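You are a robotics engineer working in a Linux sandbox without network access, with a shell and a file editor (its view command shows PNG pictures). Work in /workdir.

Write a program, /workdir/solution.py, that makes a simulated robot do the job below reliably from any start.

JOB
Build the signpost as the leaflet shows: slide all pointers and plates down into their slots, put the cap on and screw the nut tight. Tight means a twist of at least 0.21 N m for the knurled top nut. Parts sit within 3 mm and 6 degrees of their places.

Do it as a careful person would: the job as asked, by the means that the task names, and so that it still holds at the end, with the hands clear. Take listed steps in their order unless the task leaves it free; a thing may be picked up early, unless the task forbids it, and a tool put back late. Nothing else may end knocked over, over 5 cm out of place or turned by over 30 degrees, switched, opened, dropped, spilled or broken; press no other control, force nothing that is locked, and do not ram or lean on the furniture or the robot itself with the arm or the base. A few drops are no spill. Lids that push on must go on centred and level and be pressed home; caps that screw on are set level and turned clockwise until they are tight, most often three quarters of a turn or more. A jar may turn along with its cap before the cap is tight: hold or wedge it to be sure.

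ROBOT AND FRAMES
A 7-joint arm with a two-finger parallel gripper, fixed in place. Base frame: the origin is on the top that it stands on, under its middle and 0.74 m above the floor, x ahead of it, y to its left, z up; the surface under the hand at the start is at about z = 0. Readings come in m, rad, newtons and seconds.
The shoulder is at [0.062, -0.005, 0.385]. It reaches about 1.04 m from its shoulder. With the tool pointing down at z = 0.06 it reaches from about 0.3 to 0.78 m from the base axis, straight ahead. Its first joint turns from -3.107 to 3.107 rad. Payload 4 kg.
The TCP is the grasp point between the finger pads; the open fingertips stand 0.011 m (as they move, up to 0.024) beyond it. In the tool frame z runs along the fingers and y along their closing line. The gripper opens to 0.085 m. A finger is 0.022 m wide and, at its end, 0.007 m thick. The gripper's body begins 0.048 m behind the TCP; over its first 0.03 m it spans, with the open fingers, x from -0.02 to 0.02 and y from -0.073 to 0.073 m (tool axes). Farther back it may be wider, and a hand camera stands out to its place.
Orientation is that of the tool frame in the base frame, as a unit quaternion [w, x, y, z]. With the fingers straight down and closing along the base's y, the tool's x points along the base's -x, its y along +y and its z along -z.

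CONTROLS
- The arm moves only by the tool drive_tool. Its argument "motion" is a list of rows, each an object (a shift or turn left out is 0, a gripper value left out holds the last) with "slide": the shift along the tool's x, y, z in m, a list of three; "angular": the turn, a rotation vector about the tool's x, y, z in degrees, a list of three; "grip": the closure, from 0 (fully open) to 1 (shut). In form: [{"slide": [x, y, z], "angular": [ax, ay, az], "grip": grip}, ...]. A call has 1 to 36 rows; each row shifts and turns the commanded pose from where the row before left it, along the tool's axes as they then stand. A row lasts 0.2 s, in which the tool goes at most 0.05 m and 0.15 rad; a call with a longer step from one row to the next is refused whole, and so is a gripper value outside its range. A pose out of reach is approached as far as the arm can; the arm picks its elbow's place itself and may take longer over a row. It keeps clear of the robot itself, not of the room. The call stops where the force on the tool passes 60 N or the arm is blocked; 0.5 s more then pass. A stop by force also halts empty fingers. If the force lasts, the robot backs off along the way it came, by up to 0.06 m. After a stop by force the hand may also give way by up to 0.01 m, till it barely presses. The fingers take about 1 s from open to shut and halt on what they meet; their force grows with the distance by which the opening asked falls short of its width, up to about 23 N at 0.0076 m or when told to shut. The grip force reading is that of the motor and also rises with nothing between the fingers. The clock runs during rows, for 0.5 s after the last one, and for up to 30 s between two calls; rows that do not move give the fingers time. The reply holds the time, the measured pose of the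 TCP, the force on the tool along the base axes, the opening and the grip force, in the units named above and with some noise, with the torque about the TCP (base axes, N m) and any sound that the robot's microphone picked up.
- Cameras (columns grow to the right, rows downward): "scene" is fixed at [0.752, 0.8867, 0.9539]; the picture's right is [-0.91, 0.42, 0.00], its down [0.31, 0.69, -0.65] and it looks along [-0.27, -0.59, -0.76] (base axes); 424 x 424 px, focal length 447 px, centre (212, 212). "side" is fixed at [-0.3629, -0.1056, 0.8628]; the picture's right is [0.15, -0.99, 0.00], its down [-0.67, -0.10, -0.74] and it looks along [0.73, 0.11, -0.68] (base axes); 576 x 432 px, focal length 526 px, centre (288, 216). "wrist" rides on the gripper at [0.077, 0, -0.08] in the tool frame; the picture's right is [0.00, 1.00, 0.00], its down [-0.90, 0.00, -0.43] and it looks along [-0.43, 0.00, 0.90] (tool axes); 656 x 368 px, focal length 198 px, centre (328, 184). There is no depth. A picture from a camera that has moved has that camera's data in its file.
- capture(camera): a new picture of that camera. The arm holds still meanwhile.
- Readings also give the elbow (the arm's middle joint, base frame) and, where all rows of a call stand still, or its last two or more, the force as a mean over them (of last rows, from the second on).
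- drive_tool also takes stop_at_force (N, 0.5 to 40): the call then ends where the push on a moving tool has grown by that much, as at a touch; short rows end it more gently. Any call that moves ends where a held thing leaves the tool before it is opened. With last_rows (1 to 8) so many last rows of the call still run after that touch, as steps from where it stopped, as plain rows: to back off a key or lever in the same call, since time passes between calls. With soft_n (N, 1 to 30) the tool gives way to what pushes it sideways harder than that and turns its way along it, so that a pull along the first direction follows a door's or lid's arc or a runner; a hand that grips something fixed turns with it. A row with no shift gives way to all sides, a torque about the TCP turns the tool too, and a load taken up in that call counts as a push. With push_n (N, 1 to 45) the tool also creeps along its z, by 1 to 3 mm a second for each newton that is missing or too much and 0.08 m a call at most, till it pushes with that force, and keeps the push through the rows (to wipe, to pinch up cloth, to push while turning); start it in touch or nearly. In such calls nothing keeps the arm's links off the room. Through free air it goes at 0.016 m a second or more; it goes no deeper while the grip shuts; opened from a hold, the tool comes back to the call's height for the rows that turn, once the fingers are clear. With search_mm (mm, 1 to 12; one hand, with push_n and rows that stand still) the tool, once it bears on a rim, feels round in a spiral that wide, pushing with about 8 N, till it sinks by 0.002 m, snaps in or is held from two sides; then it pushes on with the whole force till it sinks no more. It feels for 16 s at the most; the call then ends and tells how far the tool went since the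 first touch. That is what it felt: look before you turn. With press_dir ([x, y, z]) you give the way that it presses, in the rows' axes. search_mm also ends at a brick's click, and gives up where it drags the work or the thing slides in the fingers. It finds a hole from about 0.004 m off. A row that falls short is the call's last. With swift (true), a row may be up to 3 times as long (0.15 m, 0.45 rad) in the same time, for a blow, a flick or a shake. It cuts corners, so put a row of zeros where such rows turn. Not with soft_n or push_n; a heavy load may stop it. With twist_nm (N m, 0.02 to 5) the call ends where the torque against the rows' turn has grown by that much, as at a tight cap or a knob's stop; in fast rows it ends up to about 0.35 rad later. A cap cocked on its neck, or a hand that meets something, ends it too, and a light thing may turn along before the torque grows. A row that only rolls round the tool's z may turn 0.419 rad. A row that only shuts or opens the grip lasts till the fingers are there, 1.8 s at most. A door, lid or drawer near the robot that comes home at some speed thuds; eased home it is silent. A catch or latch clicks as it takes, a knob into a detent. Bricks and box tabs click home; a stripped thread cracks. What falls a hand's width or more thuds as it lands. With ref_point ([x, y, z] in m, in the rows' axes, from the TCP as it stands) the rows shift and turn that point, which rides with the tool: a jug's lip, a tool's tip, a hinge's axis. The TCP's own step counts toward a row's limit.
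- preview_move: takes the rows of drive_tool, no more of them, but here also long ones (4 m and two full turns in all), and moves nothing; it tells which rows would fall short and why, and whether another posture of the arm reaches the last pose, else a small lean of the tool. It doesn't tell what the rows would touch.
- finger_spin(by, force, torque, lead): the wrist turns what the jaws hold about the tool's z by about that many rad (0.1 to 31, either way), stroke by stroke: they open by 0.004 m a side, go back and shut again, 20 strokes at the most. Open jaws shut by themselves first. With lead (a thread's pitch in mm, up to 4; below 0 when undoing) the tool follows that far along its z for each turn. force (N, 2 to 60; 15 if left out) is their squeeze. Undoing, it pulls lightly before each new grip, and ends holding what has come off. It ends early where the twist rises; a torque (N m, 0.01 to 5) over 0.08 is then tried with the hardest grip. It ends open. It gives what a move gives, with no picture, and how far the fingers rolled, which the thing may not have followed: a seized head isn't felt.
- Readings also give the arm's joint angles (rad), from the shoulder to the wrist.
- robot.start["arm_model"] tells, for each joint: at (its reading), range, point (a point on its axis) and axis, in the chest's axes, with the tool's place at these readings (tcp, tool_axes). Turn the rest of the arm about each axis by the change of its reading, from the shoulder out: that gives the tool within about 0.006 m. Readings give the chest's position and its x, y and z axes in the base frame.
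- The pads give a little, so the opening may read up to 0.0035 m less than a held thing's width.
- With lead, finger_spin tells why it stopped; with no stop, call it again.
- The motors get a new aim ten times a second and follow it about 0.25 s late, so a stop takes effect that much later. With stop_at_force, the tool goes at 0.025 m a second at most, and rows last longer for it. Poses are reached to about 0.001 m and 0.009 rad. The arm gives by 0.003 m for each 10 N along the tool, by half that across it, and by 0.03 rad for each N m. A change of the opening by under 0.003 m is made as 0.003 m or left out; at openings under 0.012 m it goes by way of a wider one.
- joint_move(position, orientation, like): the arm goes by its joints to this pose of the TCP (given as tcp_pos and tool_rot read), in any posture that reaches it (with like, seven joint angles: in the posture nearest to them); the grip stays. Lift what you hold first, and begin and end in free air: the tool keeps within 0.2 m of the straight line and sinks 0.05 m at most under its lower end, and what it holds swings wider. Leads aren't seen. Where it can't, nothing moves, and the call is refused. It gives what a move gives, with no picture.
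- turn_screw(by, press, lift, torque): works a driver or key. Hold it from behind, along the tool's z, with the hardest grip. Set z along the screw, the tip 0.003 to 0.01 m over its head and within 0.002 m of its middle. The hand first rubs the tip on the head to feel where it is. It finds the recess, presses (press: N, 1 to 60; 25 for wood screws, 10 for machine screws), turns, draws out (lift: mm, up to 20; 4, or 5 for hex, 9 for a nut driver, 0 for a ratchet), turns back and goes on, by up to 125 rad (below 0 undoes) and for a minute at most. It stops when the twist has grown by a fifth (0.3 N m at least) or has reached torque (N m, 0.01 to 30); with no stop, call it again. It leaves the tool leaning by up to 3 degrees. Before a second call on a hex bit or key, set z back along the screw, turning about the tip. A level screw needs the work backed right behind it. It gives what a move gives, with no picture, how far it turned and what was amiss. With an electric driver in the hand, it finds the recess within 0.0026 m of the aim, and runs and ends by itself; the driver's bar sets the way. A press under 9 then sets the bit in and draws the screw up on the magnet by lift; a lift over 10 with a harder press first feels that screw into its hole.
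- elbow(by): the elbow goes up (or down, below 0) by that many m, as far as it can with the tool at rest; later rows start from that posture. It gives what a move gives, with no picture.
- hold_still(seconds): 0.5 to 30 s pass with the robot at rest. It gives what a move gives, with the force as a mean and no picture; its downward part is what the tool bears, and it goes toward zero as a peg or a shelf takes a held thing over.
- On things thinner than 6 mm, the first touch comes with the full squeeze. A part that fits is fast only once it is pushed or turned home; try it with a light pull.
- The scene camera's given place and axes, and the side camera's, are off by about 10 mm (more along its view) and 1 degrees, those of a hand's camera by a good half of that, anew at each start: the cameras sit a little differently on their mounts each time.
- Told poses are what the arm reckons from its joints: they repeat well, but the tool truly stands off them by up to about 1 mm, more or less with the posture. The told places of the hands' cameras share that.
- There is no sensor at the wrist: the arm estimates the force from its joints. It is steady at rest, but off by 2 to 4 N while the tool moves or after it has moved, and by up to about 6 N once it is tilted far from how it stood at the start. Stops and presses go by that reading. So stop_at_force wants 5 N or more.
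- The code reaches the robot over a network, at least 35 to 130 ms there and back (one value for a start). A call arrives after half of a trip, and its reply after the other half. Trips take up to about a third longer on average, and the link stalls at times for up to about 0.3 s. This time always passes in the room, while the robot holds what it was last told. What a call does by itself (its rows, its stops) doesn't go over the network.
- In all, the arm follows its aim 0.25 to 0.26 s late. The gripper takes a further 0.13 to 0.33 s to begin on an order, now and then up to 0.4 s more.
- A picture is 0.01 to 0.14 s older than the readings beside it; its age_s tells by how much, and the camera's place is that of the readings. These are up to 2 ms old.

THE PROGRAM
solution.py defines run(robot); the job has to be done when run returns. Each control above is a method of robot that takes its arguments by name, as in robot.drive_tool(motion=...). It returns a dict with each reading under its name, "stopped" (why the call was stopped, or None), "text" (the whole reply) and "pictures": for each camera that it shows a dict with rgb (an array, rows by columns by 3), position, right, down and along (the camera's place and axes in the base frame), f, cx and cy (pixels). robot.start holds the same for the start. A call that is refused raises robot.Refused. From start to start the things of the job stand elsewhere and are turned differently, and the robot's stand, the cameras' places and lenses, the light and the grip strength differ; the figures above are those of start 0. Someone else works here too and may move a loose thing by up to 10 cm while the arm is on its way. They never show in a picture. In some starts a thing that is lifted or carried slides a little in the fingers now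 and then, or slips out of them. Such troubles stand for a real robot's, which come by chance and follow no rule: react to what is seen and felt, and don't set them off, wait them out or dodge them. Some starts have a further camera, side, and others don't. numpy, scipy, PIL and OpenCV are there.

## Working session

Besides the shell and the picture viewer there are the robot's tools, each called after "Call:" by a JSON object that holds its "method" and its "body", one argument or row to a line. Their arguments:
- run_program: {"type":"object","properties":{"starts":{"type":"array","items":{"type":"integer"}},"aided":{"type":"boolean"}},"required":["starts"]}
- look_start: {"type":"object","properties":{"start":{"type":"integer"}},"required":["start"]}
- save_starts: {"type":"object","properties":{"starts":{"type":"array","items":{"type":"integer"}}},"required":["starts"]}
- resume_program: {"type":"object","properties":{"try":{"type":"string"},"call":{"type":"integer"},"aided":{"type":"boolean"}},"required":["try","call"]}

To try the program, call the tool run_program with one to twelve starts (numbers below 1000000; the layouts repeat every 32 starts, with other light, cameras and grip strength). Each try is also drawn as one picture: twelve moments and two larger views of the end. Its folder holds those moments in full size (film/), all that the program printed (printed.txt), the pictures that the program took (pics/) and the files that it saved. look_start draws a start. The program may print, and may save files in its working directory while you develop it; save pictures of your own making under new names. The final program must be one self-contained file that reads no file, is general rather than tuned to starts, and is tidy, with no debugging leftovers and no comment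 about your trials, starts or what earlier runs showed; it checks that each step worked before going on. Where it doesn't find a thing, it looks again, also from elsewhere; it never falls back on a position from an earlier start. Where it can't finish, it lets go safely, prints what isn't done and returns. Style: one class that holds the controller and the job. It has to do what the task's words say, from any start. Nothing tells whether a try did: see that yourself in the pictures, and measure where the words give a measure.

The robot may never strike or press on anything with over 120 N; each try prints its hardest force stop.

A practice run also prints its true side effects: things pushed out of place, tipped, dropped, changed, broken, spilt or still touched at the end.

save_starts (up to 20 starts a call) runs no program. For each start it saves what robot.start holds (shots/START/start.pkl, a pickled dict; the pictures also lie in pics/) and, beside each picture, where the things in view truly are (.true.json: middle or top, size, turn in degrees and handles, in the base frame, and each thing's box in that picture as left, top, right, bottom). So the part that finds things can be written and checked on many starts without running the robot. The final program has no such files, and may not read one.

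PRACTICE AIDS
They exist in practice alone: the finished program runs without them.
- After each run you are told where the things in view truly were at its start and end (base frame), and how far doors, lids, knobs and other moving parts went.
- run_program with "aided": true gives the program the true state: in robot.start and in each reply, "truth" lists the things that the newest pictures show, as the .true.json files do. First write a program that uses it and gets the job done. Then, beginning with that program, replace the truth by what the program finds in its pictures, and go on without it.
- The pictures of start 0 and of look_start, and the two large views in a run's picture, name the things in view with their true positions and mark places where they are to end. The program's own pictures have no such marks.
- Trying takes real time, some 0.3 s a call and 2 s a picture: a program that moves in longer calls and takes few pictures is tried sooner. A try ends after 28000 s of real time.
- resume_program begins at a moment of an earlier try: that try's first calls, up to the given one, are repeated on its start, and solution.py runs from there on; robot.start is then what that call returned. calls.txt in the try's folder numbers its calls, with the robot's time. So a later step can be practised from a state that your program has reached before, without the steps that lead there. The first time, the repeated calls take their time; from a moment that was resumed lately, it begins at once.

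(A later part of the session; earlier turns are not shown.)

```bash
cd /workdir; ls runs; tail -n 12 runs/006*/printed.txt runs/007*/printed.txt runs/008*/printed.txt
```

```text
002_start1
004_start0
005_start0
006_start0
006_start23
006_start5
==> runs/006_start0/printed.txt <==
[   27|  36] post [0.5229 0.1125] -134.85 lens [-2.05  2.57 -4.33 -0.74 -0.53 -0.17]
[   66|  72] end

==> runs/006_start23/printed.txt <==
[   32|  37] post [0.2091 0.0999] 89.4 lens [ 3.39 -2.76  6.05  0.04 -0.05 -0.08]
[   73|  74] end

==> runs/006_start5/printed.txt <==
[   29|  37] post [0.2585 0.1502] 90.15 lens [ 0.98  1.41 -1.17 -0.17  0.44  0.26]
[   67|  71] endtail: cannot open 'runs/007*/printed.txt' for reading: No such file or directory
tail: cannot open 'runs/008*/printed.txt' for reading: No such file or directory
```

Call:
{"method": "run_program", "body": {
  "starts": [1,2,3,4,6,7,8,9,10,11,12,13],
  "aided": true
}}

```text
start 1: the program ran to its end; ended at 65 s after 37 calls; force stops 0; side effects: none; picture: runs/007_start1/film.png
truly, at the start (base frame, m): yellow pointer middle [0.153, 0.233, 0.033], turned -93.0 degrees; pink pointer middle [0.06, 0.44, 0.04], turned -166.0 degrees; brown pointer middle [0.073, 0.387, 0.04], turned -166.0 degrees; blue pointer middle [0.767, 0.285, 0.04], turned -150.0 degrees; red pointer middle [0.746, 0.156, 0.028], turned -164.0 degrees; green pointer middle [0.765, 0.442, 0.028], turned 13.0 degrees; snowflake plate middle [0.376, 0.349, 0.051], turned -69.0 degrees; house name plate middle [0.292, 0.317, 0.051], turned -69.0 degrees; post cap middle [0.523, 0.224, 0.008], turned 108.0 degrees; knurled top nut middle [0.429, 0.233, 0.013], turned 101.0 degrees
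truly, at the end (base frame, m): yellow pointer middle [0.153, 0.233, 0.033], turned -93.0 degrees; pink pointer middle [0.06, 0.44, 0.04], turned -166.0 degrees; brown pointer middle [0.073, 0.387, 0.04], turned -166.0 degrees; blue pointer middle [0.767, 0.285, 0.04], turned -150.0 degrees; red pointer middle [0.746, 0.156, 0.028], turned -164.0 degrees; green pointer middle [0.765, 0.442, 0.028], turned 13.0 degrees; snowflake plate middle [0.376, 0.349, 0.051], turned -69.0 degrees; house name plate middle [0.292, 0.317, 0.051], turned -69.0 degrees; post cap middle [0.523, 0.224, 0.008], turned 108.0 degrees; knurled top nut middle [0.429, 0.233, 0.013], turned 101.0 degrees; plate stand middle [0.334, 0.333, 0.013], turned 21.0 degrees; pointer stand middle [0.085, 0.39, 0.014], turned 14.0 degrees
[   28|  47] post [0.5003 0.3389] 0.32 lens [-8.23 -2.17  2.21 -0.47 -0.14  0.  ]
[   65|  83] end

start 2: the program ran to its end; ended at 59 s after 35 calls; force stops 0; side effects: none; picture: runs/007_start2/film.png
truly, at the start (base frame, m): yellow pointer middle [0.407, 0.132, 0.028], turned 173.0 degrees; pink pointer middle [0.226, -0.003, 0.04], turned -73.0 degrees; brown pointer middle [0.219, 0.216, 0.028], turned 119.0 degrees; blue pointer middle [0.239, 0.606, 0.028], turned -165.0 degrees; red pointer middle [0.4, 0.774, 0.04], turned 89.0 degrees; green pointer middle [0.156, 0.763, 0.028], turned 59.0 degrees; snowflake plate middle [0.391, 0.317, 0.051], turned 12.0 degrees; house name plate middle [0.41, 0.229, 0.051], turned 12.0 degrees; post cap middle [0.226, 0.512, 0.008], turned -67.0 degrees; knurled top nut middle [0.408, 0.483, 0.013], turned -33.0 degrees
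truly, at the end (base frame, m): yellow pointer middle [0.407, 0.132, 0.028], turned 173.0 degrees; pink pointer middle [0.226, -0.003, 0.04], turned -73.0 degrees; brown pointer middle [0.219, 0.216, 0.028], turned 119.0 degrees; blue pointer middle [0.239, 0.606, 0.028], turned -165.0 degrees; red pointer middle [0.4, 0.774, 0.04], turned 89.0 degrees; green pointer middle [0.156, 0.763, 0.028], turned 59.0 degrees; snowflake plate middle [0.391, 0.317, 0.051], turned 12.0 degrees; house name plate middle [0.41, 0.229, 0.051], turned 12.0 degrees; post cap middle [0.226, 0.512, 0.008], turned -67.0 degrees; knurled top nut middle [0.408, 0.483, 0.013], turned -33.0 degrees; plate stand middle [0.401, 0.273, 0.013], turned 102.0 degrees; pointer stand middle [0.275, 0.025, 0.014], turned 107.0 degrees
[   26|  38] post [0.261  0.3996] 90.57 lens [ 1.71  0.92  3.9   0.32 -0.25 -0.2 ]
[   59|  75] end

start 3: the program ran to its end; ended at 65 s after 36 calls; force stops 0; side effects: none; picture: runs/007_start3/film.png
truly, at the start (base frame, m): yellow pointer middle [-0.015, 0.376, 0.01], turned -107.0 degrees; pink pointer middle [0.284, 0.183, 0.028], turned -19.0 degrees; brown pointer middle [0.18, 0.485, 0.005], turned 136.0 degrees; blue pointer middle [0.582, -0.277, 0.028], turned -50.0 degrees; red pointer middle [0.754, -0.176, 0.04], turned 73.0 degrees; green pointer middle [0.517, 0.007, 0.028], turned 44.0 degrees; snowflake plate middle [0.305, -0.022, 0.051], turned -130.0 degrees; house name plate middle [0.237, 0.036, 0.051], turned -130.0 degrees; post cap middle [0.401, -0.152, 0.008], turned -9.0 degrees; knurled top nut middle [0.449, 0.027, 0.013], turned -117.0 degrees
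truly, at the end (base frame, m): yellow pointer middle [-0.015, 0.376, 0.01], turned -107.0 degrees; pink pointer middle [0.284, 0.183, 0.028], turned -19.0 degrees; brown pointer middle [0.18, 0.485, 0.005], turned 136.0 degrees; blue pointer middle [0.582, -0.277, 0.028], turned -50.0 degrees; red pointer middle [0.754, -0.176, 0.04], turned 73.0 degrees; green pointer middle [0.517, 0.007, 0.028], turned 44.0 degrees; snowflake plate middle [0.305, -0.022, 0.051], turned -130.0 degrees; house name plate middle [0.237, 0.036, 0.051], turned -130.0 degrees; post cap middle [0.401, -0.152, 0.008], turned -9.0 degrees; knurled top nut middle [0.449, 0.027, 0.013], turned -117.0 degrees; plate stand middle [0.271, 0.007, 0.013], turned -40.0 degrees; pointer stand middle [0.66, -0.16, 0.014], turned -53.0 degrees
[   28|  47] post [0.3824 0.0975] -44.78 lens [-2.22 -7.73  4.56 -0.38  0.01 -0.12]
[   65|  83] end

start 4: the program ran to its end; ended at 68 s after 38 calls; force stops 0; side effects: none; picture: runs/007_start4/film.png
truly, at the start (base frame, m): yellow pointer middle [0.513, 0.064, 0.028], turned 134.0 degrees; pink pointer middle [0.312, 0.441, 0.034], turned 10.0 degrees; brown pointer middle [0.358, 0.029, 0.04], turned -96.0 degrees; blue pointer middle [0.267, 0.755, 0.04], turned 84.0 degrees; red pointer middle [0.424, 0.721, 0.028], turned 71.0 degrees; green pointer middle [0.313, 0.532, 0.028], turned -19.0 degrees; snowflake plate middle [0.448, 0.327, 0.051], turned 1.0 degrees; house name plate middle [0.448, 0.237, 0.051], turned 1.0 degrees; post cap middle [0.151, 0.322, 0.008], turned 108.0 degrees; knurled top nut middle [0.169, 0.589, 0.013], turned 156.0 degrees
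truly, at the end (base frame, m): yellow pointer middle [0.513, 0.064, 0.028], turned 134.0 degrees; pink pointer middle [0.312, 0.441, 0.034], turned 10.0 degrees; brown pointer middle [0.358, 0.029, 0.04], turned -96.0 degrees; blue pointer middle [0.267, 0.755, 0.04], turned 84.0 degrees; red pointer middle [0.424, 0.721, 0.028], turned 71.0 degrees; green pointer middle [0.313, 0.532, 0.028], turned -19.0 degrees; snowflake plate middle [0.448, 0.327, 0.051], turned 1.0 degrees; house name plate middle [0.448, 0.237, 0.051], turned 1.0 degrees; post cap middle [0.151, 0.322, 0.008], turned 108.0 degrees; knurled top nut middle [0.169, 0.589, 0.013], turned 156.0 degrees; plate stand middle [0.448, 0.282, 0.013], turned 91.0 degrees; pointer stand middle [0.359, 0.042, 0.014], turned 84.0 degrees
[   27|  38] post [0.2587 0.4001] 89.97 lens [-6.09e+00 -1.24e+00 -1.21e+01 -2.90e-01  2.00e-02 -1.00e-02]
[   68|  82] end

start 6: the program ran to its end; ended at 92 s after 45 calls; force stops 0; side effects: none; picture: runs/007_start6/film.png
truly, at the start (base frame, m): yellow pointer middle [0.556, 0.419, 0.005], turned -7.0 degrees; pink pointer middle [0.454, 0.142, 0.028], turned 16.0 degrees; brown pointer middle [0.056, 0.352, 0.011], turned -78.0 degrees; blue pointer middle [0.782, 0.185, 0.04], turned -10.0 degrees; red pointer middle [0.788, 0.04, 0.01], turned -46.0 degrees; green pointer middle [0.553, 0.276, 0.028], turned -151.0 degrees; snowflake plate middle [0.399, 0.234, 0.051], turned -88.0 degrees; house name plate middle [0.309, 0.231, 0.051], turned -88.0 degrees; post cap middle [0.751, 0.409, 0.008], turned 122.0 degrees; knurled top nut middle [0.406, 0.366, 0.013], turned 123.0 degrees
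truly, at the end (base frame, m): yellow pointer middle [0.556, 0.419, 0.005], turned -7.0 degrees; pink pointer middle [0.454, 0.142, 0.028], turned 16.0 degrees; brown pointer middle [0.056, 0.352, 0.011], turned -78.0 degrees; blue pointer middle [0.782, 0.185, 0.04], turned -10.0 degrees; red pointer middle [0.788, 0.04, 0.01], turned -46.0 degrees; green pointer middle [0.553, 0.276, 0.028], turned -151.0 degrees; snowflake plate middle [0.399, 0.234, 0.051], turned -88.0 degrees; house name plate middle [0.309, 0.231, 0.051], turned -88.0 degrees; post cap middle [0.751, 0.409, 0.008], turned 122.0 degrees; knurled top nut middle [0.406, 0.366, 0.013], turned 123.0 degrees; plate stand middle [0.354, 0.232, 0.013], turned 2.0 degrees; pointer stand middle [0.173, 0.42, 0.014], turned -12.0 degrees; pointer stand middle [0.77, 0.187, 0.014], turned -10.0 degrees
[   48|  54] post [0.4999 0.3385] -0.55 lens [ 1.21 -0.44  3.55 -0.64  0.75  0.35]
[   92|  96] end

start 7: the program ran to its end; ended at 62 s after 34 calls; force stops 0; side effects: none; picture: runs/007_start7/film.png
truly, at the start (base frame, m): yellow pointer middle [0.241, 0.173, 0.034], turned -176.0 degrees; pink pointer middle [0.475, 0.123, 0.04], turned 89.0 degrees; brown pointer middle [0.387, 0.197, 0.04], turned 101.0 degrees; blue pointer middle [0.353, -0.592, 0.04], turned -87.0 degrees; red pointer middle [0.299, -0.595, 0.04], turned -87.0 degrees; green pointer middle [0.148, -0.324, 0.028], turned 76.0 degrees; snowflake plate middle [0.237, -0.159, 0.051], turned -168.0 degrees; house name plate middle [0.219, -0.071, 0.051], turned -168.0 degrees; post cap middle [0.116, -0.539, 0.008], turned 47.0 degrees; knurled top nut middle [0.287, -0.402, 0.013], turned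 -80.0 degrees
truly, at the end (base frame, m): yellow pointer middle [0.241, 0.173, 0.034], turned -176.0 degrees; pink pointer middle [0.475, 0.123, 0.04], turned 89.0 degrees; brown pointer middle [0.387, 0.197, 0.04], turned 101.0 degrees; blue pointer middle [0.353, -0.592, 0.04], turned -87.0 degrees; red pointer middle [0.299, -0.595, 0.04], turned -87.0 degrees; green pointer middle [0.148, -0.324, 0.028], turned 76.0 degrees; snowflake plate middle [0.237, -0.159, 0.051], turned -168.0 degrees; house name plate middle [0.219, -0.071, 0.051], turned -168.0 degrees; post cap middle [0.116, -0.539, 0.008], turned 47.0 degrees; knurled top nut middle [0.287, -0.402, 0.013], turned -80.0 degrees; plate stand middle [0.228, -0.115, 0.013], turned -78.0 degrees; pointer stand middle [0.353, -0.579, 0.014], turned -87.0 degrees
[   28|  42] post [ 0.3389 -0.2012] -90.03 lens [ -4.39   3.97 -21.43   0.1    0.1    0.14]
[   61|  81] end

start 8: the program ran to its end; ended at 74 s after 38 calls; force stops 0; side effects: none; picture: runs/007_start8/film.png
truly, at the start (base frame, m): yellow pointer middle [0.542, 0.349, 0.028], turned 104.0 degrees; pink pointer middle [0.78, 0.021, 0.028], turned 60.0 degrees; brown pointer middle [0.747, 0.174, 0.04], turned 77.0 degrees; blue pointer middle [0.245, -0.373, 0.028], turned -148.0 degrees; red pointer middle [0.407, -0.121, 0.031], turned -142.0 degrees; green pointer middle [0.281, -0.175, 0.028], turned 131.0 degrees; snowflake plate middle [0.402, 0.14, 0.051], turned 112.0 degrees; house name plate middle [0.486, 0.174, 0.051], turned 112.0 degrees; post cap middle [0.346, 0.002, 0.008], turned -145.0 degrees; knurled top nut middle [0.521, 0.041, 0.013], turned -66.0 degrees
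truly, at the end (base frame, m): yellow pointer middle [0.542, 0.349, 0.028], turned 104.0 degrees; pink pointer middle [0.78, 0.021, 0.028], turned 60.0 degrees; brown pointer middle [0.747, 0.174, 0.04], turned 77.0 degrees; blue pointer middle [0.245, -0.373, 0.028], turned -148.0 degrees; red pointer middle [0.407, -0.121, 0.031], turned -142.0 degrees; green pointer middle [0.281, -0.175, 0.028], turned 131.0 degrees; snowflake plate middle [0.402, 0.14, 0.051], turned 112.0 degrees; house name plate middle [0.486, 0.174, 0.051], turned 112.0 degrees; post cap middle [0.346, 0.002, 0.008], turned -145.0 degrees; knurled top nut middle [0.521, 0.041, 0.013], turned -66.0 degrees; plate stand middle [0.444, 0.157, 0.013], turned -158.0 degrees; pointer stand middle [0.71, 0.109, 0.014], turned -110.0 degrees
[   42|  57] post [ 0.4535 -0.0288] -134.77 lens [-3.98 -1.51  8.25 -0.38  0.29  0.23]
[   74|  88] end

start 9: the program ran to its end; ended at 80 s after 38 calls; force stops 0; side effects: none; picture: runs/007_start9/film.png
truly, at the start (base frame, m): yellow pointer middle [0.408, 0.684, 0.04], turned 73.0 degrees; pink pointer middle [0.523, 0.519, 0.028], turned 87.0 degrees; brown pointer middle [0.181, 0.644, 0.028], turned 78.0 degrees; blue pointer middle [0.226, -0.144, 0.005], turned -93.0 degrees; red pointer middle [0.328, 0.202, 0.028], turned 13.0 degrees; green pointer middle [0.346, -0.092, 0.04], turned -72.0 degrees; snowflake plate middle [0.232, 0.341, 0.051], turned 172.0 degrees; house name plate middle [0.245, 0.43, 0.051], turned 172.0 degrees; post cap middle [0.4, 0.083, 0.008], turned 161.0 degrees; knurled top nut middle [0.169, 0.116, 0.013], turned -143.0 degrees
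truly, at the end (base frame, m): yellow pointer middle [0.408, 0.684, 0.04], turned 73.0 degrees; pink pointer middle [0.523, 0.519, 0.028], turned 87.0 degrees; brown pointer middle [0.181, 0.644, 0.028], turned 78.0 degrees; blue pointer middle [0.226, -0.144, 0.005], turned -93.0 degrees; red pointer middle [0.328, 0.202, 0.028], turned 13.0 degrees; green pointer middle [0.346, -0.092, 0.04], turned -72.0 degrees; snowflake plate middle [0.232, 0.341, 0.051], turned 172.0 degrees; house name plate middle [0.245, 0.43, 0.051], turned 172.0 degrees; post cap middle [0.4, 0.083, 0.008], turned 161.0 degrees; knurled top nut middle [0.169, 0.116, 0.013], turned -143.0 degrees; plate stand middle [0.238, 0.385, 0.013], turned -98.0 degrees; pointer stand middle [0.441, 0.61, 0.014], turned -87.0 degrees
[   42|  52] post [0.3391 0.2979] -89.54 lens [ 5.54 -2.55  8.79  0.62  0.06  0.02]
[   80|  90] end

start 10: the program ran to its end; ended at 57 s after 34 calls; force stops 0; side effects: none; picture: runs/007_start10/film.png
truly, at the start (base frame, m): yellow pointer middle [0.352, -0.183, 0.04], turned 75.0 degrees; pink pointer middle [0.247, 0.132, 0.028], turned 100.0 degrees; brown pointer middle [0.484, 0.207, 0.028], turned -24.0 degrees; blue pointer middle [0.203, 0.528, 0.028], turned 71.0 degrees; red pointer middle [0.389, 0.413, 0.034], turned -82.0 degrees; green pointer middle [0.284, 0.592, 0.04], turned 92.0 degrees; snowflake plate middle [0.466, 0.085, 0.051], turned 9.0 degrees; house name plate middle [0.481, -0.003, 0.051], turned 9.0 degrees; post cap middle [0.545, 0.33, 0.008], turned -37.0 degrees; knurled top nut middle [0.549, 0.431, 0.013], turned 176.0 degrees; leaflet middle [0.021, 0.584, 0.133], turned 91.0 degrees
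truly, at the end (base frame, m): yellow pointer middle [0.352, -0.183, 0.04], turned 75.0 degrees; pink pointer middle [0.247, 0.132, 0.028], turned 100.0 degrees; brown pointer middle [0.484, 0.207, 0.028], turned -24.0 degrees; blue pointer middle [0.203, 0.528, 0.028], turned 71.0 degrees; red pointer middle [0.389, 0.413, 0.034], turned -82.0 degrees; green pointer middle [0.284, 0.592, 0.04], turned 92.0 degrees; snowflake plate middle [0.466, 0.085, 0.051], turned 9.0 degrees; house name plate middle [0.481, -0.003, 0.051], turned 9.0 degrees; post cap middle [0.545, 0.33, 0.008], turned -37.0 degrees; knurled top nut middle [0.549, 0.431, 0.013], turned 176.0 degrees; plate stand middle [0.474, 0.041, 0.013], turned 99.0 degrees; pointer stand middle [0.304, -0.168, 0.014], turned 55.0 degrees
[   27|  45] post [0.3088 0.2003] 90.18 lens [-1.45 -0.44  4.49 -0.1  -0.28 -0.29]
[   57|  75] end

start 11: the program ran to its end; ended at 70 s after 40 calls; force stops 0; side effects: none; picture: runs/007_start11/film.png
truly, at the start (base frame, m): yellow pointer middle [0.599, 0.129, 0.028], turned -5.0 degrees; pink pointer middle [0.365, 0.123, 0.028], turned -3.0 degrees; brown pointer middle [0.018, 0.348, 0.028], turned 140.0 degrees; blue pointer middle [0.824, 0.329, 0.028], turned -3.0 degrees; red pointer middle [0.746, 0.143, 0.028], turned -81.0 degrees; green pointer middle [0.539, 0.374, 0.034], turned -14.0 degrees; snowflake plate middle [0.386, 0.243, 0.051], turned -113.0 degrees; house name plate middle [0.303, 0.278, 0.051], turned -113.0 degrees; post cap middle [0.611, 0.27, 0.008], turned 113.0 degrees; knurled top nut middle [0.525, 0.215, 0.013], turned -122.0 degrees
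truly, at the end (base frame, m): yellow pointer middle [0.599, 0.129, 0.028], turned -5.0 degrees; pink pointer middle [0.365, 0.123, 0.028], turned -3.0 degrees; brown pointer middle [0.018, 0.348, 0.028], turned 140.0 degrees; blue pointer middle [0.824, 0.329, 0.028], turned -3.0 degrees; red pointer middle [0.746, 0.143, 0.028], turned -81.0 degrees; green pointer middle [0.539, 0.374, 0.034], turned -14.0 degrees; snowflake plate middle [0.386, 0.243, 0.051], turned -113.0 degrees; house name plate middle [0.303, 0.278, 0.051], turned -113.0 degrees; post cap middle [0.611, 0.27, 0.008], turned 113.0 degrees; knurled top nut middle [0.525, 0.215, 0.013], turned -122.0 degrees; plate stand middle [0.345, 0.261, 0.013], turned -23.0 degrees; pointer stand middle [0.1, 0.439, 0.014], turned 13.0 degrees
[   28|  38] post [0.5009 0.3416] -0.13 lens [ 1.    2.43  7.09  0.3  -0.24 -0.15]
[   70|  82] end

start 12: the program ran to its end; ended at 60 s after 35 calls; force stops 0; side effects: none; picture: runs/007_start12/film.png
truly, at the start (base frame, m): yellow pointer middle [0.219, -0.232, 0.04], turned -97.0 degrees; pink pointer middle [0.434, -0.228, 0.028], turned -84.0 degrees; brown pointer middle [0.165, -0.225, 0.04], turned -97.0 degrees; blue pointer middle [0.473, 0.522, 0.005], turned 147.0 degrees; red pointer middle [0.234, 0.281, 0.028], turned -104.0 degrees; green pointer middle [0.486, 0.245, 0.028], turned -18.0 degrees; snowflake plate middle [0.439, 0.078, 0.051], turned 4.0 degrees; house name plate middle [0.446, -0.011, 0.051], turned 4.0 degrees; post cap middle [0.341, 0.023, 0.008], turned 76.0 degrees; knurled top nut middle [0.395, 0.342, 0.013], turned -31.0 degrees; plate stand middle [0.443, 0.033, 0.013], turned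 94.0 degrees
truly, at the end (base frame, m): yellow pointer middle [0.219, -0.232, 0.04], turned -97.0 degrees; pink pointer middle [0.434, -0.228, 0.028], turned -84.0 degrees; brown pointer middle [0.165, -0.225, 0.04], turned -97.0 degrees; blue pointer middle [0.473, 0.522, 0.005], turned 147.0 degrees; red pointer middle [0.234, 0.281, 0.028], turned -104.0 degrees; green pointer middle [0.486, 0.245, 0.028], turned -18.0 degrees; snowflake plate middle [0.439, 0.078, 0.051], turned 4.0 degrees; house name plate middle [0.446, -0.011, 0.051], turned 4.0 degrees; post cap middle [0.341, 0.023, 0.008], turned 76.0 degrees; knurled top nut middle [0.395, 0.342, 0.013], turned -31.0 degrees; plate stand middle [0.443, 0.033, 0.013], turned 94.0 degrees; pointer stand middle [0.166, -0.213, 0.014], turned 83.0 degrees
[   30|  40] post [0.2609 0.149 ] 89.53 lens [-4.61  3.42  1.72 -0.34  0.08  0.13]
[   60|  74] end

start 13: the program crashed; ended at 12 s after 6 calls; force stops 0; side effects: none; picture: runs/007_start13/film.png
truly, at the start (base frame, m): yellow pointer middle [0.335, 0.271, 0.032], turned -175.0 degrees; pink pointer middle [0.241, 0.434, 0.03], turned 75.0 degrees; brown pointer middle [0.336, -0.15, 0.04], turned 115.0 degrees; blue pointer middle [0.158, 0.646, 0.028], turned 107.0 degrees; red pointer middle [0.447, 0.638, 0.035], turned -150.0 degrees; green pointer middle [0.285, 0.794, 0.037], turned 100.0 degrees; snowflake plate middle [0.437, 0.196, 0.051], turned -20.0 degrees; house name plate middle [0.406, 0.112, 0.051], turned -20.0 degrees; post cap middle [0.377, 0.505, 0.008], turned -88.0 degrees; knurled top nut middle [0.456, 0.37, 0.013], turned 134.0 degrees; pointer stand middle [0.387, -0.059, 0.014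], turned 102.0 degrees
truly, at the end (base frame, m): yellow pointer middle [0.335, 0.271, 0.032], turned -175.0 degrees; pink pointer middle [0.241, 0.434, 0.03], turned 75.0 degrees; brown pointer middle [0.336, -0.15, 0.04], turned 115.0 degrees; blue pointer middle [0.158, 0.646, 0.028], turned 107.0 degrees; red pointer middle [0.447, 0.638, 0.035], turned -150.0 degrees; green pointer middle [0.285, 0.794, 0.037], turned 100.0 degrees; snowflake plate middle [0.437, 0.196, 0.051], turned -20.0 degrees; house name plate middle [0.406, 0.112, 0.051], turned -20.0 degrees; post cap middle [0.377, 0.505, 0.008], turned -88.0 degrees; knurled top nut middle [0.456, 0.37, 0.013], turned 134.0 degrees; pointer stand middle [0.387, -0.059, 0.014], turned 102.0 degrees
[   12|  12] end
Traceback (most recent call last):
  File "solution.py", line 853, in run
    b.find_post()
    ~~~~~~~~~~~^^
  File "solution.py", line 788, in find_post
    if self.inspect_post(place):
       ~~~~~~~~~~~~~~~~~^^^^^^^
  File "solution.py", line 803, in inspect_post
    self.over_post(place, 0.34, range(0, 360, 20))
    ~~~~~~~~~~~~~~^^^^^^^^^^^^^^^^^^^^^^^^^^^^^^^^
  File "solution.py", line 799, in over_post
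    return self.go_to_best(poses, np.repeat([0, 0.5], len(degrees)))
           ~~~~~~~~~~~~~~~^^^^^^^^^^^^^^^^^^^^^^^^^^^^^^^^^^^^^^^^^^
  File "solution.py", line 749, in go_to_best
    raise Setback('no pose in reach')
<run_path>.Setback: no pose in reach
```

Call:
{"method": "run_program", "body": {
  "starts": [14,15,16,17,18,19,20,21,22,24,25,26],
  "aided": true
}}

```text
start 14: the program ran to its end; ended at 64 s after 36 calls; force stops 0; side effects: none; picture: runs/008_start14/film.png
truly, at the start (base frame, m): yellow pointer middle [0.277, 0.331, 0.04], turned -175.0 degrees; pink pointer middle [0.413, 0.521, 0.005], turned 7.0 degrees; brown pointer middle [0.4, 0.418, 0.037], turned 8.0 degrees; blue pointer middle [0.607, 0.174, 0.028], turned -129.0 degrees; red pointer middle [0.815, 0.052, 0.011], turned -133.0 degrees; green pointer middle [0.915, 0.395, 0.028], turned -172.0 degrees; snowflake plate middle [0.427, 0.228, 0.051], turned -60.0 degrees; house name plate middle [0.35, 0.182, 0.051], turned -60.0 degrees; post cap middle [0.389, 0.059, 0.008], turned 58.0 degrees; knurled top nut middle [0.643, 0.324, 0.013], turned -34.0 degrees
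truly, at the end (base frame, m): yellow pointer middle [0.277, 0.331, 0.04], turned -175.0 degrees; pink pointer middle [0.413, 0.521, 0.005], turned 7.0 degrees; brown pointer middle [0.4, 0.418, 0.037], turned 8.0 degrees; blue pointer middle [0.607, 0.174, 0.028], turned -129.0 degrees; red pointer middle [0.815, 0.052, 0.011], turned -133.0 degrees; green pointer middle [0.915, 0.395, 0.028], turned -172.0 degrees; snowflake plate middle [0.427, 0.228, 0.051], turned -60.0 degrees; house name plate middle [0.35, 0.182, 0.051], turned -60.0 degrees; post cap middle [0.389, 0.059, 0.008], turned 58.0 degrees; knurled top nut middle [0.643, 0.324, 0.013], turned -34.0 degrees; plate stand middle [0.389, 0.205, 0.013], turned 30.0 degrees; pointer stand middle [0.285, 0.387, 0.014], turned 5.0 degrees
[   29|  46] post [0.5499 0.2889] 0.19 lens [ 1.69 -2.6   1.2   0.51 -0.39 -0.18]
[   64|  91] end

start 15: the program ran to its end; ended at 69 s after 38 calls; force stops 0; side effects: none; picture: runs/008_start15/film.png
truly, at the start (base frame, m): yellow pointer middle [0.192, -0.267, 0.028], turned 61.0 degrees; pink pointer middle [0.496, -0.004, 0.03], turned -59.0 degrees; brown pointer middle [0.441, 0.175, 0.032], turned 34.0 degrees; blue pointer middle [0.69, 0.122, 0.028], turned -41.0 degrees; red pointer middle [0.811, 0.132, 0.034], turned -29.0 degrees; green pointer middle [0.698, 0.343, 0.038], turned -38.0 degrees; snowflake plate middle [0.358, -0.016, 0.051], turned -26.0 degrees; house name plate middle [0.32, -0.098, 0.051], turned -26.0 degrees; post cap middle [0.584, 0.084, 0.008], turned -132.0 degrees; knurled top nut middle [0.683, -0.019, 0.013], turned -60.0 degrees
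truly, at the end (base frame, m): yellow pointer middle [0.192, -0.267, 0.028], turned 61.0 degrees; pink pointer middle [0.496, -0.004, 0.03], turned -59.0 degrees; brown pointer middle [0.441, 0.175, 0.032], turned 34.0 degrees; blue pointer middle [0.69, 0.122, 0.028], turned -41.0 degrees; red pointer middle [0.811, 0.132, 0.034], turned -29.0 degrees; green pointer middle [0.698, 0.343, 0.038], turned -38.0 degrees; snowflake plate middle [0.358, -0.016, 0.051], turned -26.0 degrees; house name plate middle [0.32, -0.098, 0.051], turned -26.0 degrees; post cap middle [0.584, 0.084, 0.008], turned -132.0 degrees; knurled top nut middle [0.683, -0.019, 0.013], turned -60.0 degrees; plate stand middle [0.339, -0.057, 0.013], turned 64.0 degrees; pointer stand middle [0.155, -0.163, 0.014], turned 47.0 degrees
[   28|  44] post [0.3959 0.0975] 44.48 lens [ 2.23  0.9   1.48 -0.01 -0.23 -0.22]
[   69|  87] end

start 16: the program ran to its end; ended at 71 s after 40 calls; force stops 0; side effects: none; picture: runs/008_start16/film.png
truly, at the start (base frame, m): yellow pointer middle [0.384, 0.47, 0.04], turned 75.0 degrees; pink pointer middle [0.472, 0.341, 0.041], turned 61.0 degrees; brown pointer middle [0.437, 0.455, 0.04], turned 75.0 degrees; blue pointer middle [0.342, 0.042, 0.028], turned 47.0 degrees; red pointer middle [0.147, -0.306, 0.005], turned -59.0 degrees; green pointer middle [0.35, -0.164, 0.018], turned -20.0 degrees; snowflake plate middle [0.183, 0.288, 0.051], turned -171.0 degrees; house name plate middle [0.168, 0.376, 0.051], turned -171.0 degrees; post cap middle [0.409, -0.089, 0.008], turned 132.0 degrees; knurled top nut middle [0.178, 0.108, 0.013], turned -105.0 degrees
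truly, at the end (base frame, m): yellow pointer middle [0.384, 0.47, 0.04], turned 75.0 degrees; pink pointer middle [0.472, 0.341, 0.041], turned 61.0 degrees; brown pointer middle [0.437, 0.455, 0.04], turned 75.0 degrees; blue pointer middle [0.342, 0.042, 0.028], turned 47.0 degrees; red pointer middle [0.147, -0.306, 0.005], turned -59.0 degrees; green pointer middle [0.35, -0.164, 0.018], turned -20.0 degrees; snowflake plate middle [0.183, 0.288, 0.051], turned -171.0 degrees; house name plate middle [0.168, 0.376, 0.051], turned -171.0 degrees; post cap middle [0.409, -0.089, 0.008], turned 132.0 degrees; knurled top nut middle [0.178, 0.108, 0.013], turned -105.0 degrees; plate stand middle [0.175, 0.332, 0.013], turned -81.0 degrees; pointer stand middle [0.434, 0.443, 0.014], turned -105.0 degrees
[   28|  44] post [0.3386 0.1983] -90.57 lens [ 2.21 -0.67  0.05 -0.24  0.24 -0.03]
[   71|  97] end

start 17: the program ran to its end; ended at 65 s after 37 calls; force stops 0; side effects: none; picture: runs/008_start17/film.png
truly, at the start (base frame, m): yellow pointer middle [-0.017, -0.245, 0.028], turned 171.0 degrees; pink pointer middle [0.288, -0.111, 0.04], turned 131.0 degrees; brown pointer middle [0.059, -0.389, 0.028], turned -135.0 degrees; blue pointer middle [0.702, -0.587, 0.019], turned 70.0 degrees; red pointer middle [0.517, -0.742, 0.028], turned -31.0 degrees; green pointer middle [0.415, -0.502, 0.028], turned 135.0 degrees; snowflake plate middle [0.239, -0.434, 0.051], turned -121.0 degrees; house name plate middle [0.162, -0.387, 0.051], turned -121.0 degrees; post cap middle [0.237, -0.319, 0.008], turned 110.0 degrees; knurled top nut middle [0.488, -0.515, 0.013], turned -123.0 degrees
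truly, at the end (base frame, m): yellow pointer middle [-0.017, -0.245, 0.028], turned 171.0 degrees; pink pointer middle [0.288, -0.111, 0.04], turned 131.0 degrees; brown pointer middle [0.059, -0.389, 0.028], turned -135.0 degrees; blue pointer middle [0.702, -0.587, 0.019], turned 70.0 degrees; red pointer middle [0.517, -0.742, 0.028], turned -31.0 degrees; green pointer middle [0.415, -0.502, 0.028], turned 135.0 degrees; snowflake plate middle [0.239, -0.434, 0.051], turned -121.0 degrees; house name plate middle [0.162, -0.387, 0.051], turned -121.0 degrees; post cap middle [0.237, -0.319, 0.008], turned 110.0 degrees; knurled top nut middle [0.488, -0.515, 0.013], turned -123.0 degrees; plate stand middle [0.201, -0.411, 0.013], turned -31.0 degrees; pointer stand middle [0.256, -0.157, 0.014], turned -49.0 degrees
[   30|  44] post [ 0.3802 -0.3965] -44.94 lens [ -5.13   2.24 -17.61   0.38  -0.49  -0.14]
[   65|  82] end

start 18: the program ran to its end; ended at 65 s after 37 calls; force stops 0; side effects: none; picture: runs/008_start18/film.png
truly, at the start (base frame, m): yellow pointer middle [0.506, 0.089, 0.028], turned -13.0 degrees; pink pointer middle [0.053, 0.32, 0.04], turned 10.0 degrees; brown pointer middle [0.066, 0.291, 0.04], turned -170.0 degrees; blue pointer middle [0.42, 0.347, 0.028], turned -164.0 degrees; red pointer middle [0.827, 0.115, 0.028], turned -33.0 degrees; green pointer middle [0.7, 0.36, 0.04], turned 0.0 degrees; snowflake plate middle [0.33, 0.223, 0.051], turned -100.0 degrees; house name plate middle [0.242, 0.239, 0.051], turned -100.0 degrees; post cap middle [0.653, 0.113, 0.008], turned -86.0 degrees; knurled top nut middle [0.271, 0.139, 0.013], turned 116.0 degrees
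truly, at the end (base frame, m): yellow pointer middle [0.506, 0.089, 0.028], turned -13.0 degrees; pink pointer middle [0.053, 0.32, 0.04], turned 10.0 degrees; brown pointer middle [0.066, 0.291, 0.04], turned -170.0 degrees; blue pointer middle [0.42, 0.347, 0.028], turned -164.0 degrees; red pointer middle [0.827, 0.115, 0.028], turned -33.0 degrees; green pointer middle [0.7, 0.36, 0.04], turned 0.0 degrees; snowflake plate middle [0.33, 0.223, 0.051], turned -100.0 degrees; house name plate middle [0.242, 0.239, 0.051], turned -100.0 degrees; post cap middle [0.653, 0.113, 0.008], turned -86.0 degrees; knurled top nut middle [0.271, 0.139, 0.013], turned 116.0 degrees; plate stand middle [0.286, 0.231, 0.013], turned -10.0 degrees; pointer stand middle [0.078, 0.293, 0.014], turned 10.0 degrees; pointer stand middle [0.688, 0.305, 0.014], turned 0.0 degrees
[   29|  45] post [0.4508 0.2902] -0.84 lens [-1.69 -0.62  6.94 -0.34 -0.3  -0.16]
[   65|  88] end

start 19: the program ran to its end; ended at 56 s after 34 calls; force stops 0; side effects: none; picture: runs/008_start19/film.png
truly, at the start (base frame, m): yellow pointer middle [0.615, 0.17, 0.028], turned 62.0 degrees; pink pointer middle [0.379, -0.039, 0.028], turned -87.0 degrees; brown pointer middle [0.483, 0.218, 0.01], turned -143.0 degrees; blue pointer middle [0.879, 0.348, 0.033], turned -54.0 degrees; red pointer middle [0.578, 0.562, 0.028], turned -126.0 degrees; green pointer middle [0.917, 0.5, 0.028], turned 61.0 degrees; snowflake plate middle [0.483, 0.162, 0.051], turned -52.0 degrees; house name plate middle [0.412, 0.106, 0.051], turned -52.0 degrees; post cap middle [0.636, 0.397, 0.008], turned -48.0 degrees; knurled top nut middle [0.585, 0.45, 0.013], turned 74.0 degrees
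truly, at the end (base frame, m): yellow pointer middle [0.615, 0.17, 0.028], turned 62.0 degrees; pink pointer middle [0.379, -0.039, 0.028], turned -87.0 degrees; brown pointer middle [0.483, 0.218, 0.01], turned -143.0 degrees; blue pointer middle [0.879, 0.348, 0.033], turned -54.0 degrees; red pointer middle [0.578, 0.562, 0.028], turned -126.0 degrees; green pointer middle [0.917, 0.5, 0.028], turned 61.0 degrees; snowflake plate middle [0.483, 0.162, 0.051], turned -52.0 degrees; house name plate middle [0.412, 0.106, 0.051], turned -52.0 degrees; post cap middle [0.636, 0.397, 0.008], turned -48.0 degrees; knurled top nut middle [0.585, 0.45, 0.013], turned 74.0 degrees; plate stand middle [0.447, 0.134, 0.013], turned 38.0 degrees; pointer stand middle [0.244, 0.046, 0.014], turned 45.0 degrees; pointer stand middle [0.79, 0.486, 0.014], turned 40.0 degrees
[   27|  42] post [0.4661 0.3091] 45.26 lens [-0.47  0.92 -0.77 -0.13  0.33  0.18]
[   56|  79] end

start 20: the program ran to its end; ended at 72 s after 42 calls; force stops 0; side effects: none; picture: runs/008_start20/film.png
truly, at the start (base frame, m): yellow pointer middle [0.119, 0.31, 0.019], turned 11.0 degrees; pink pointer middle [0.323, 0.127, 0.028], turned -15.0 degrees; brown pointer middle [0.606, 0.344, 0.031], turned 24.0 degrees; blue pointer middle [0.615, 0.256, 0.028], turned 174.0 degrees; red pointer middle [0.864, 0.232, 0.037], turned -69.0 degrees; green pointer middle [0.481, 0.18, 0.028], turned -83.0 degrees; snowflake plate middle [0.365, 0.217, 0.051], turned -98.0 degrees; house name plate middle [0.276, 0.23, 0.051], turned -98.0 degrees; post cap middle [0.585, 0.173, 0.008], turned -87.0 degrees; knurled top nut middle [0.491, 0.44, 0.013], turned -66.0 degrees
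truly, at the end (base frame, m): yellow pointer middle [0.119, 0.31, 0.019], turned 11.0 degrees; pink pointer middle [0.323, 0.127, 0.028], turned -15.0 degrees; brown pointer middle [0.606, 0.344, 0.031], turned 24.0 degrees; blue pointer middle [0.615, 0.256, 0.028], turned 174.0 degrees; red pointer middle [0.864, 0.232, 0.037], turned -69.0 degrees; green pointer middle [0.481, 0.18, 0.028], turned -83.0 degrees; snowflake plate middle [0.365, 0.217, 0.051], turned -98.0 degrees; house name plate middle [0.276, 0.23, 0.051], turned -98.0 degrees; post cap middle [0.585, 0.173, 0.008], turned -87.0 degrees; knurled top nut middle [0.491, 0.44, 0.013], turned -66.0 degrees; plate stand middle [0.32, 0.223, 0.013], turned -8.0 degrees; pointer stand middle [0.173, 0.405, 0.014], turned -12.0 degrees
[   29|  47] post [0.5008 0.3392] -0.56 lens [-1.29 -3.76  5.72 -0.44  0.06  0.  ]
[   72|  94] end

start 21: the program ran to its end; ended at 77 s after 40 calls; force stops 0; side effects: none; picture: runs/008_start21/film.png
truly, at the start (base frame, m): yellow pointer middle [0.68, 0.404, 0.028], turned 33.0 degrees; pink pointer middle [0.635, 0.109, 0.028], turned 69.0 degrees; brown pointer middle [0.798, 0.304, 0.04], turned 27.0 degrees; blue pointer middle [0.211, -0.056, 0.028], turned 67.0 degrees; red pointer middle [0.37, 0.147, 0.028], turned 129.0 degrees; green pointer middle [0.298, -0.217, 0.04], turned -145.0 degrees; snowflake plate middle [0.44, 0.215, 0.051], turned 138.0 degrees; house name plate middle [0.499, 0.282, 0.051], turned 138.0 degrees; post cap middle [0.436, -0.035, 0.008], turned -10.0 degrees; knurled top nut middle [0.342, 0.076, 0.013], turned -122.0 degrees; plate stand middle [0.47, 0.248, 0.013], turned -132.0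 degrees
truly, at the end (base frame, m): yellow pointer middle [0.68, 0.404, 0.028], turned 33.0 degrees; pink pointer middle [0.635, 0.109, 0.028], turned 69.0 degrees; brown pointer middle [0.798, 0.304, 0.04], turned 27.0 degrees; blue pointer middle [0.211, -0.056, 0.028], turned 67.0 degrees; red pointer middle [0.37, 0.147, 0.028], turned 129.0 degrees; green pointer middle [0.298, -0.217, 0.04], turned -145.0 degrees; snowflake plate middle [0.44, 0.215, 0.051], turned 138.0 degrees; house name plate middle [0.499, 0.282, 0.051], turned 138.0 degrees; post cap middle [0.436, -0.035, 0.008], turned -10.0 degrees; knurled top nut middle [0.342, 0.076, 0.013], turned -122.0 degrees; plate stand middle [0.47, 0.248, 0.013], turned -132.0 degrees; pointer stand middle [0.787, 0.298, 0.014], turned -153.0 degrees
[   28|  44] post [0.5218 0.0416] -134.62 lens [ 2.84 -0.97 -3.46 -0.07 -0.13 -0.02]
[   77|  99] end

start 22: the program ran to its end; ended at 63 s after 37 calls; force stops 0; side effects: none; picture: runs/008_start22/film.png
truly, at the start (base frame, m): yellow pointer middle [0.402, 0.017, 0.028], turned -126.0 degrees; pink pointer middle [0.215, 0.031, 0.04], turned -83.0 degrees; brown pointer middle [0.298, 0.299, 0.028], turned 71.0 degrees; blue pointer middle [0.137, 0.724, 0.028], turned 82.0 degrees; red pointer middle [0.342, 0.603, 0.028], turned -5.0 degrees; green pointer middle [0.428, 0.808, 0.028], turned 74.0 degrees; snowflake plate middle [0.383, 0.317, 0.051], turned 4.0 degrees; house name plate middle [0.389, 0.228, 0.051], turned 4.0 degrees; post cap middle [0.395, 0.44, 0.008], turned -153.0 degrees; knurled top nut middle [0.487, 0.31, 0.013], turned -128.0 degrees
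truly, at the end (base frame, m): yellow pointer middle [0.402, 0.017, 0.028], turned -126.0 degrees; pink pointer middle [0.215, 0.031, 0.04], turned -83.0 degrees; brown pointer middle [0.298, 0.299, 0.028], turned 71.0 degrees; blue pointer middle [0.137, 0.724, 0.028], turned 82.0 degrees; red pointer middle [0.342, 0.603, 0.028], turned -5.0 degrees; green pointer middle [0.428, 0.808, 0.028], turned 74.0 degrees; snowflake plate middle [0.383, 0.317, 0.051], turned 4.0 degrees; house name plate middle [0.389, 0.228, 0.051], turned 4.0 degrees; post cap middle [0.395, 0.44, 0.008], turned -153.0 degrees; knurled top nut middle [0.487, 0.31, 0.013], turned -128.0 degrees; plate stand middle [0.386, 0.272, 0.013], turned 94.0 degrees; pointer stand middle [0.268, 0.05, 0.014], turned 97.0 degrees
[   32|  49] post [0.2593 0.4   ] 90.06 lens [-3.09 -3.75  6.31 -0.   -0.2   0.04]
[   63|  89] end

start 24: the program ran to its end; ended at 65 s after 36 calls; force stops 0; side effects: none; picture: runs/008_start24/film.png
truly, at the start (base frame, m): yellow pointer middle [0.464, -0.151, 0.005], turned 32.0 degrees; pink pointer middle [0.253, -0.078, 0.04], turned -98.0 degrees; brown pointer middle [0.445, 0.167, 0.028], turned 100.0 degrees; blue pointer middle [0.248, 0.402, 0.031], turned -107.0 degrees; red pointer middle [0.402, 0.701, 0.028], turned -104.0 degrees; green pointer middle [0.218, 0.665, 0.04], turned 159.0 degrees; snowflake plate middle [0.367, 0.188, 0.051], turned 4.0 degrees; house name plate middle [0.373, 0.099, 0.051], turned 4.0 degrees; post cap middle [0.469, 0.418, 0.008], turned -166.0 degrees; knurled top nut middle [0.213, 0.193, 0.013], turned 122.0 degrees
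truly, at the end (base frame, m): yellow pointer middle [0.464, -0.151, 0.005], turned 32.0 degrees; pink pointer middle [0.253, -0.078, 0.04], turned -98.0 degrees; brown pointer middle [0.445, 0.167, 0.028], turned 100.0 degrees; blue pointer middle [0.248, 0.402, 0.031], turned -107.0 degrees; red pointer middle [0.402, 0.701, 0.028], turned -104.0 degrees; green pointer middle [0.218, 0.665, 0.04], turned 159.0 degrees; snowflake plate middle [0.367, 0.188, 0.051], turned 4.0 degrees; house name plate middle [0.373, 0.099, 0.051], turned 4.0 degrees; post cap middle [0.469, 0.418, 0.008], turned -166.0 degrees; knurled top nut middle [0.213, 0.193, 0.013], turned 122.0 degrees; plate stand middle [0.37, 0.144, 0.013], turned 94.0 degrees; pointer stand middle [0.31, -0.074, 0.014], turned 82.0 degrees
[   28|  46] post [0.2608 0.2991] 89.88 lens [ 0.59 -6.66  5.85  0.07 -0.37 -0.19]
[   64|  90] end

start 25: the program ran to its end; ended at 64 s after 35 calls; force stops 0; side effects: none; picture: runs/008_start25/film.png
truly, at the start (base frame, m): yellow pointer middle [0.569, -0.025, 0.008], turned -144.0 degrees; pink pointer middle [0.551, 0.247, 0.028], turned 149.0 degrees; brown pointer middle [0.77, 0.278, 0.04], turned 65.0 degrees; blue pointer middle [0.13, -0.272, 0.04], turned 41.0 degrees; red pointer middle [0.258, -0.351, 0.028], turned 47.0 degrees; green pointer middle [0.323, -0.194, 0.028], turned 133.0 degrees; snowflake plate middle [0.357, 0.152, 0.051], turned 98.0 degrees; house name plate middle [0.446, 0.164, 0.051], turned 98.0 degrees; post cap middle [0.345, -0.12, 0.008], turned 140.0 degrees; knurled top nut middle [0.485, 0.065, 0.013], turned 101.0 degrees
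truly, at the end (base frame, m): yellow pointer middle [0.569, -0.025, 0.008], turned -144.0 degrees; pink pointer middle [0.551, 0.247, 0.028], turned 149.0 degrees; brown pointer middle [0.77, 0.278, 0.04], turned 65.0 degrees; blue pointer middle [0.13, -0.272, 0.04], turned 41.0 degrees; red pointer middle [0.258, -0.351, 0.028], turned 47.0 degrees; green pointer middle [0.323, -0.194, 0.028], turned 133.0 degrees; snowflake plate middle [0.357, 0.152, 0.051], turned 98.0 degrees; house name plate middle [0.446, 0.164, 0.051], turned 98.0 degrees; post cap middle [0.345, -0.12, 0.008], turned 140.0 degrees; knurled top nut middle [0.485, 0.065, 0.013], turned 101.0 degrees; plate stand middle [0.401, 0.158, 0.013], turned -172.0 degrees; pointer stand middle [0.737, 0.267, 0.014], turned -116.0 degrees
[   28|  40] post [ 0.4519 -0.0284] -134.89 lens [-3.56 -2.13 -0.62  0.22 -0.14 -0.15]
[   64|  83] end

start 26: the program ran to its end; ended at 60 s after 35 calls; force stops 0; side effects: none; picture: runs/008_start26/film.png
truly, at the start (base frame, m): yellow pointer middle [0.234, 0.302, 0.04], turned -170.0 degrees; pink pointer middle [0.509, 0.127, 0.028], turned -9.0 degrees; brown pointer middle [0.311, 0.397, 0.04], turned -10.0 degrees; blue pointer middle [0.597, 0.313, 0.032], turned -161.0 degrees; red pointer middle [0.871, 0.155, 0.028], turned -40.0 degrees; green pointer middle [0.89, 0.343, 0.04], turned -6.0 degrees; snowflake plate middle [0.411, 0.22, 0.051], turned -80.0 degrees; house name plate middle [0.322, 0.205, 0.051], turned -80.0 degrees; post cap middle [0.672, 0.217, 0.008], turned 55.0 degrees; knurled top nut middle [0.861, 0.422, 0.013], turned -163.0 degrees
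truly, at the end (base frame, m): yellow pointer middle [0.234, 0.302, 0.04], turned -170.0 degrees; pink pointer middle [0.509, 0.127, 0.028], turned -9.0 degrees; brown pointer middle [0.311, 0.397, 0.04], turned -10.0 degrees; blue pointer middle [0.597, 0.313, 0.032], turned -161.0 degrees; red pointer middle [0.871, 0.155, 0.028], turned -40.0 degrees; green pointer middle [0.89, 0.343, 0.04], turned -6.0 degrees; snowflake plate middle [0.411, 0.22, 0.051], turned -80.0 degrees; house name plate middle [0.322, 0.205, 0.051], turned -80.0 degrees; post cap middle [0.672, 0.217, 0.008], turned 55.0 degrees; knurled top nut middle [0.861, 0.422, 0.013], turned -163.0 degrees; plate stand middle [0.366, 0.213, 0.013], turned 10.0 degrees; pointer stand middle [0.237, 0.358, 0.014], turned 10.0 degrees
[   27|  45] post [0.5012 0.3401] -0.04 lens [-6.83 -0.6   3.84 -0.3  -0.05  0.18]
[   60|  85] end
```

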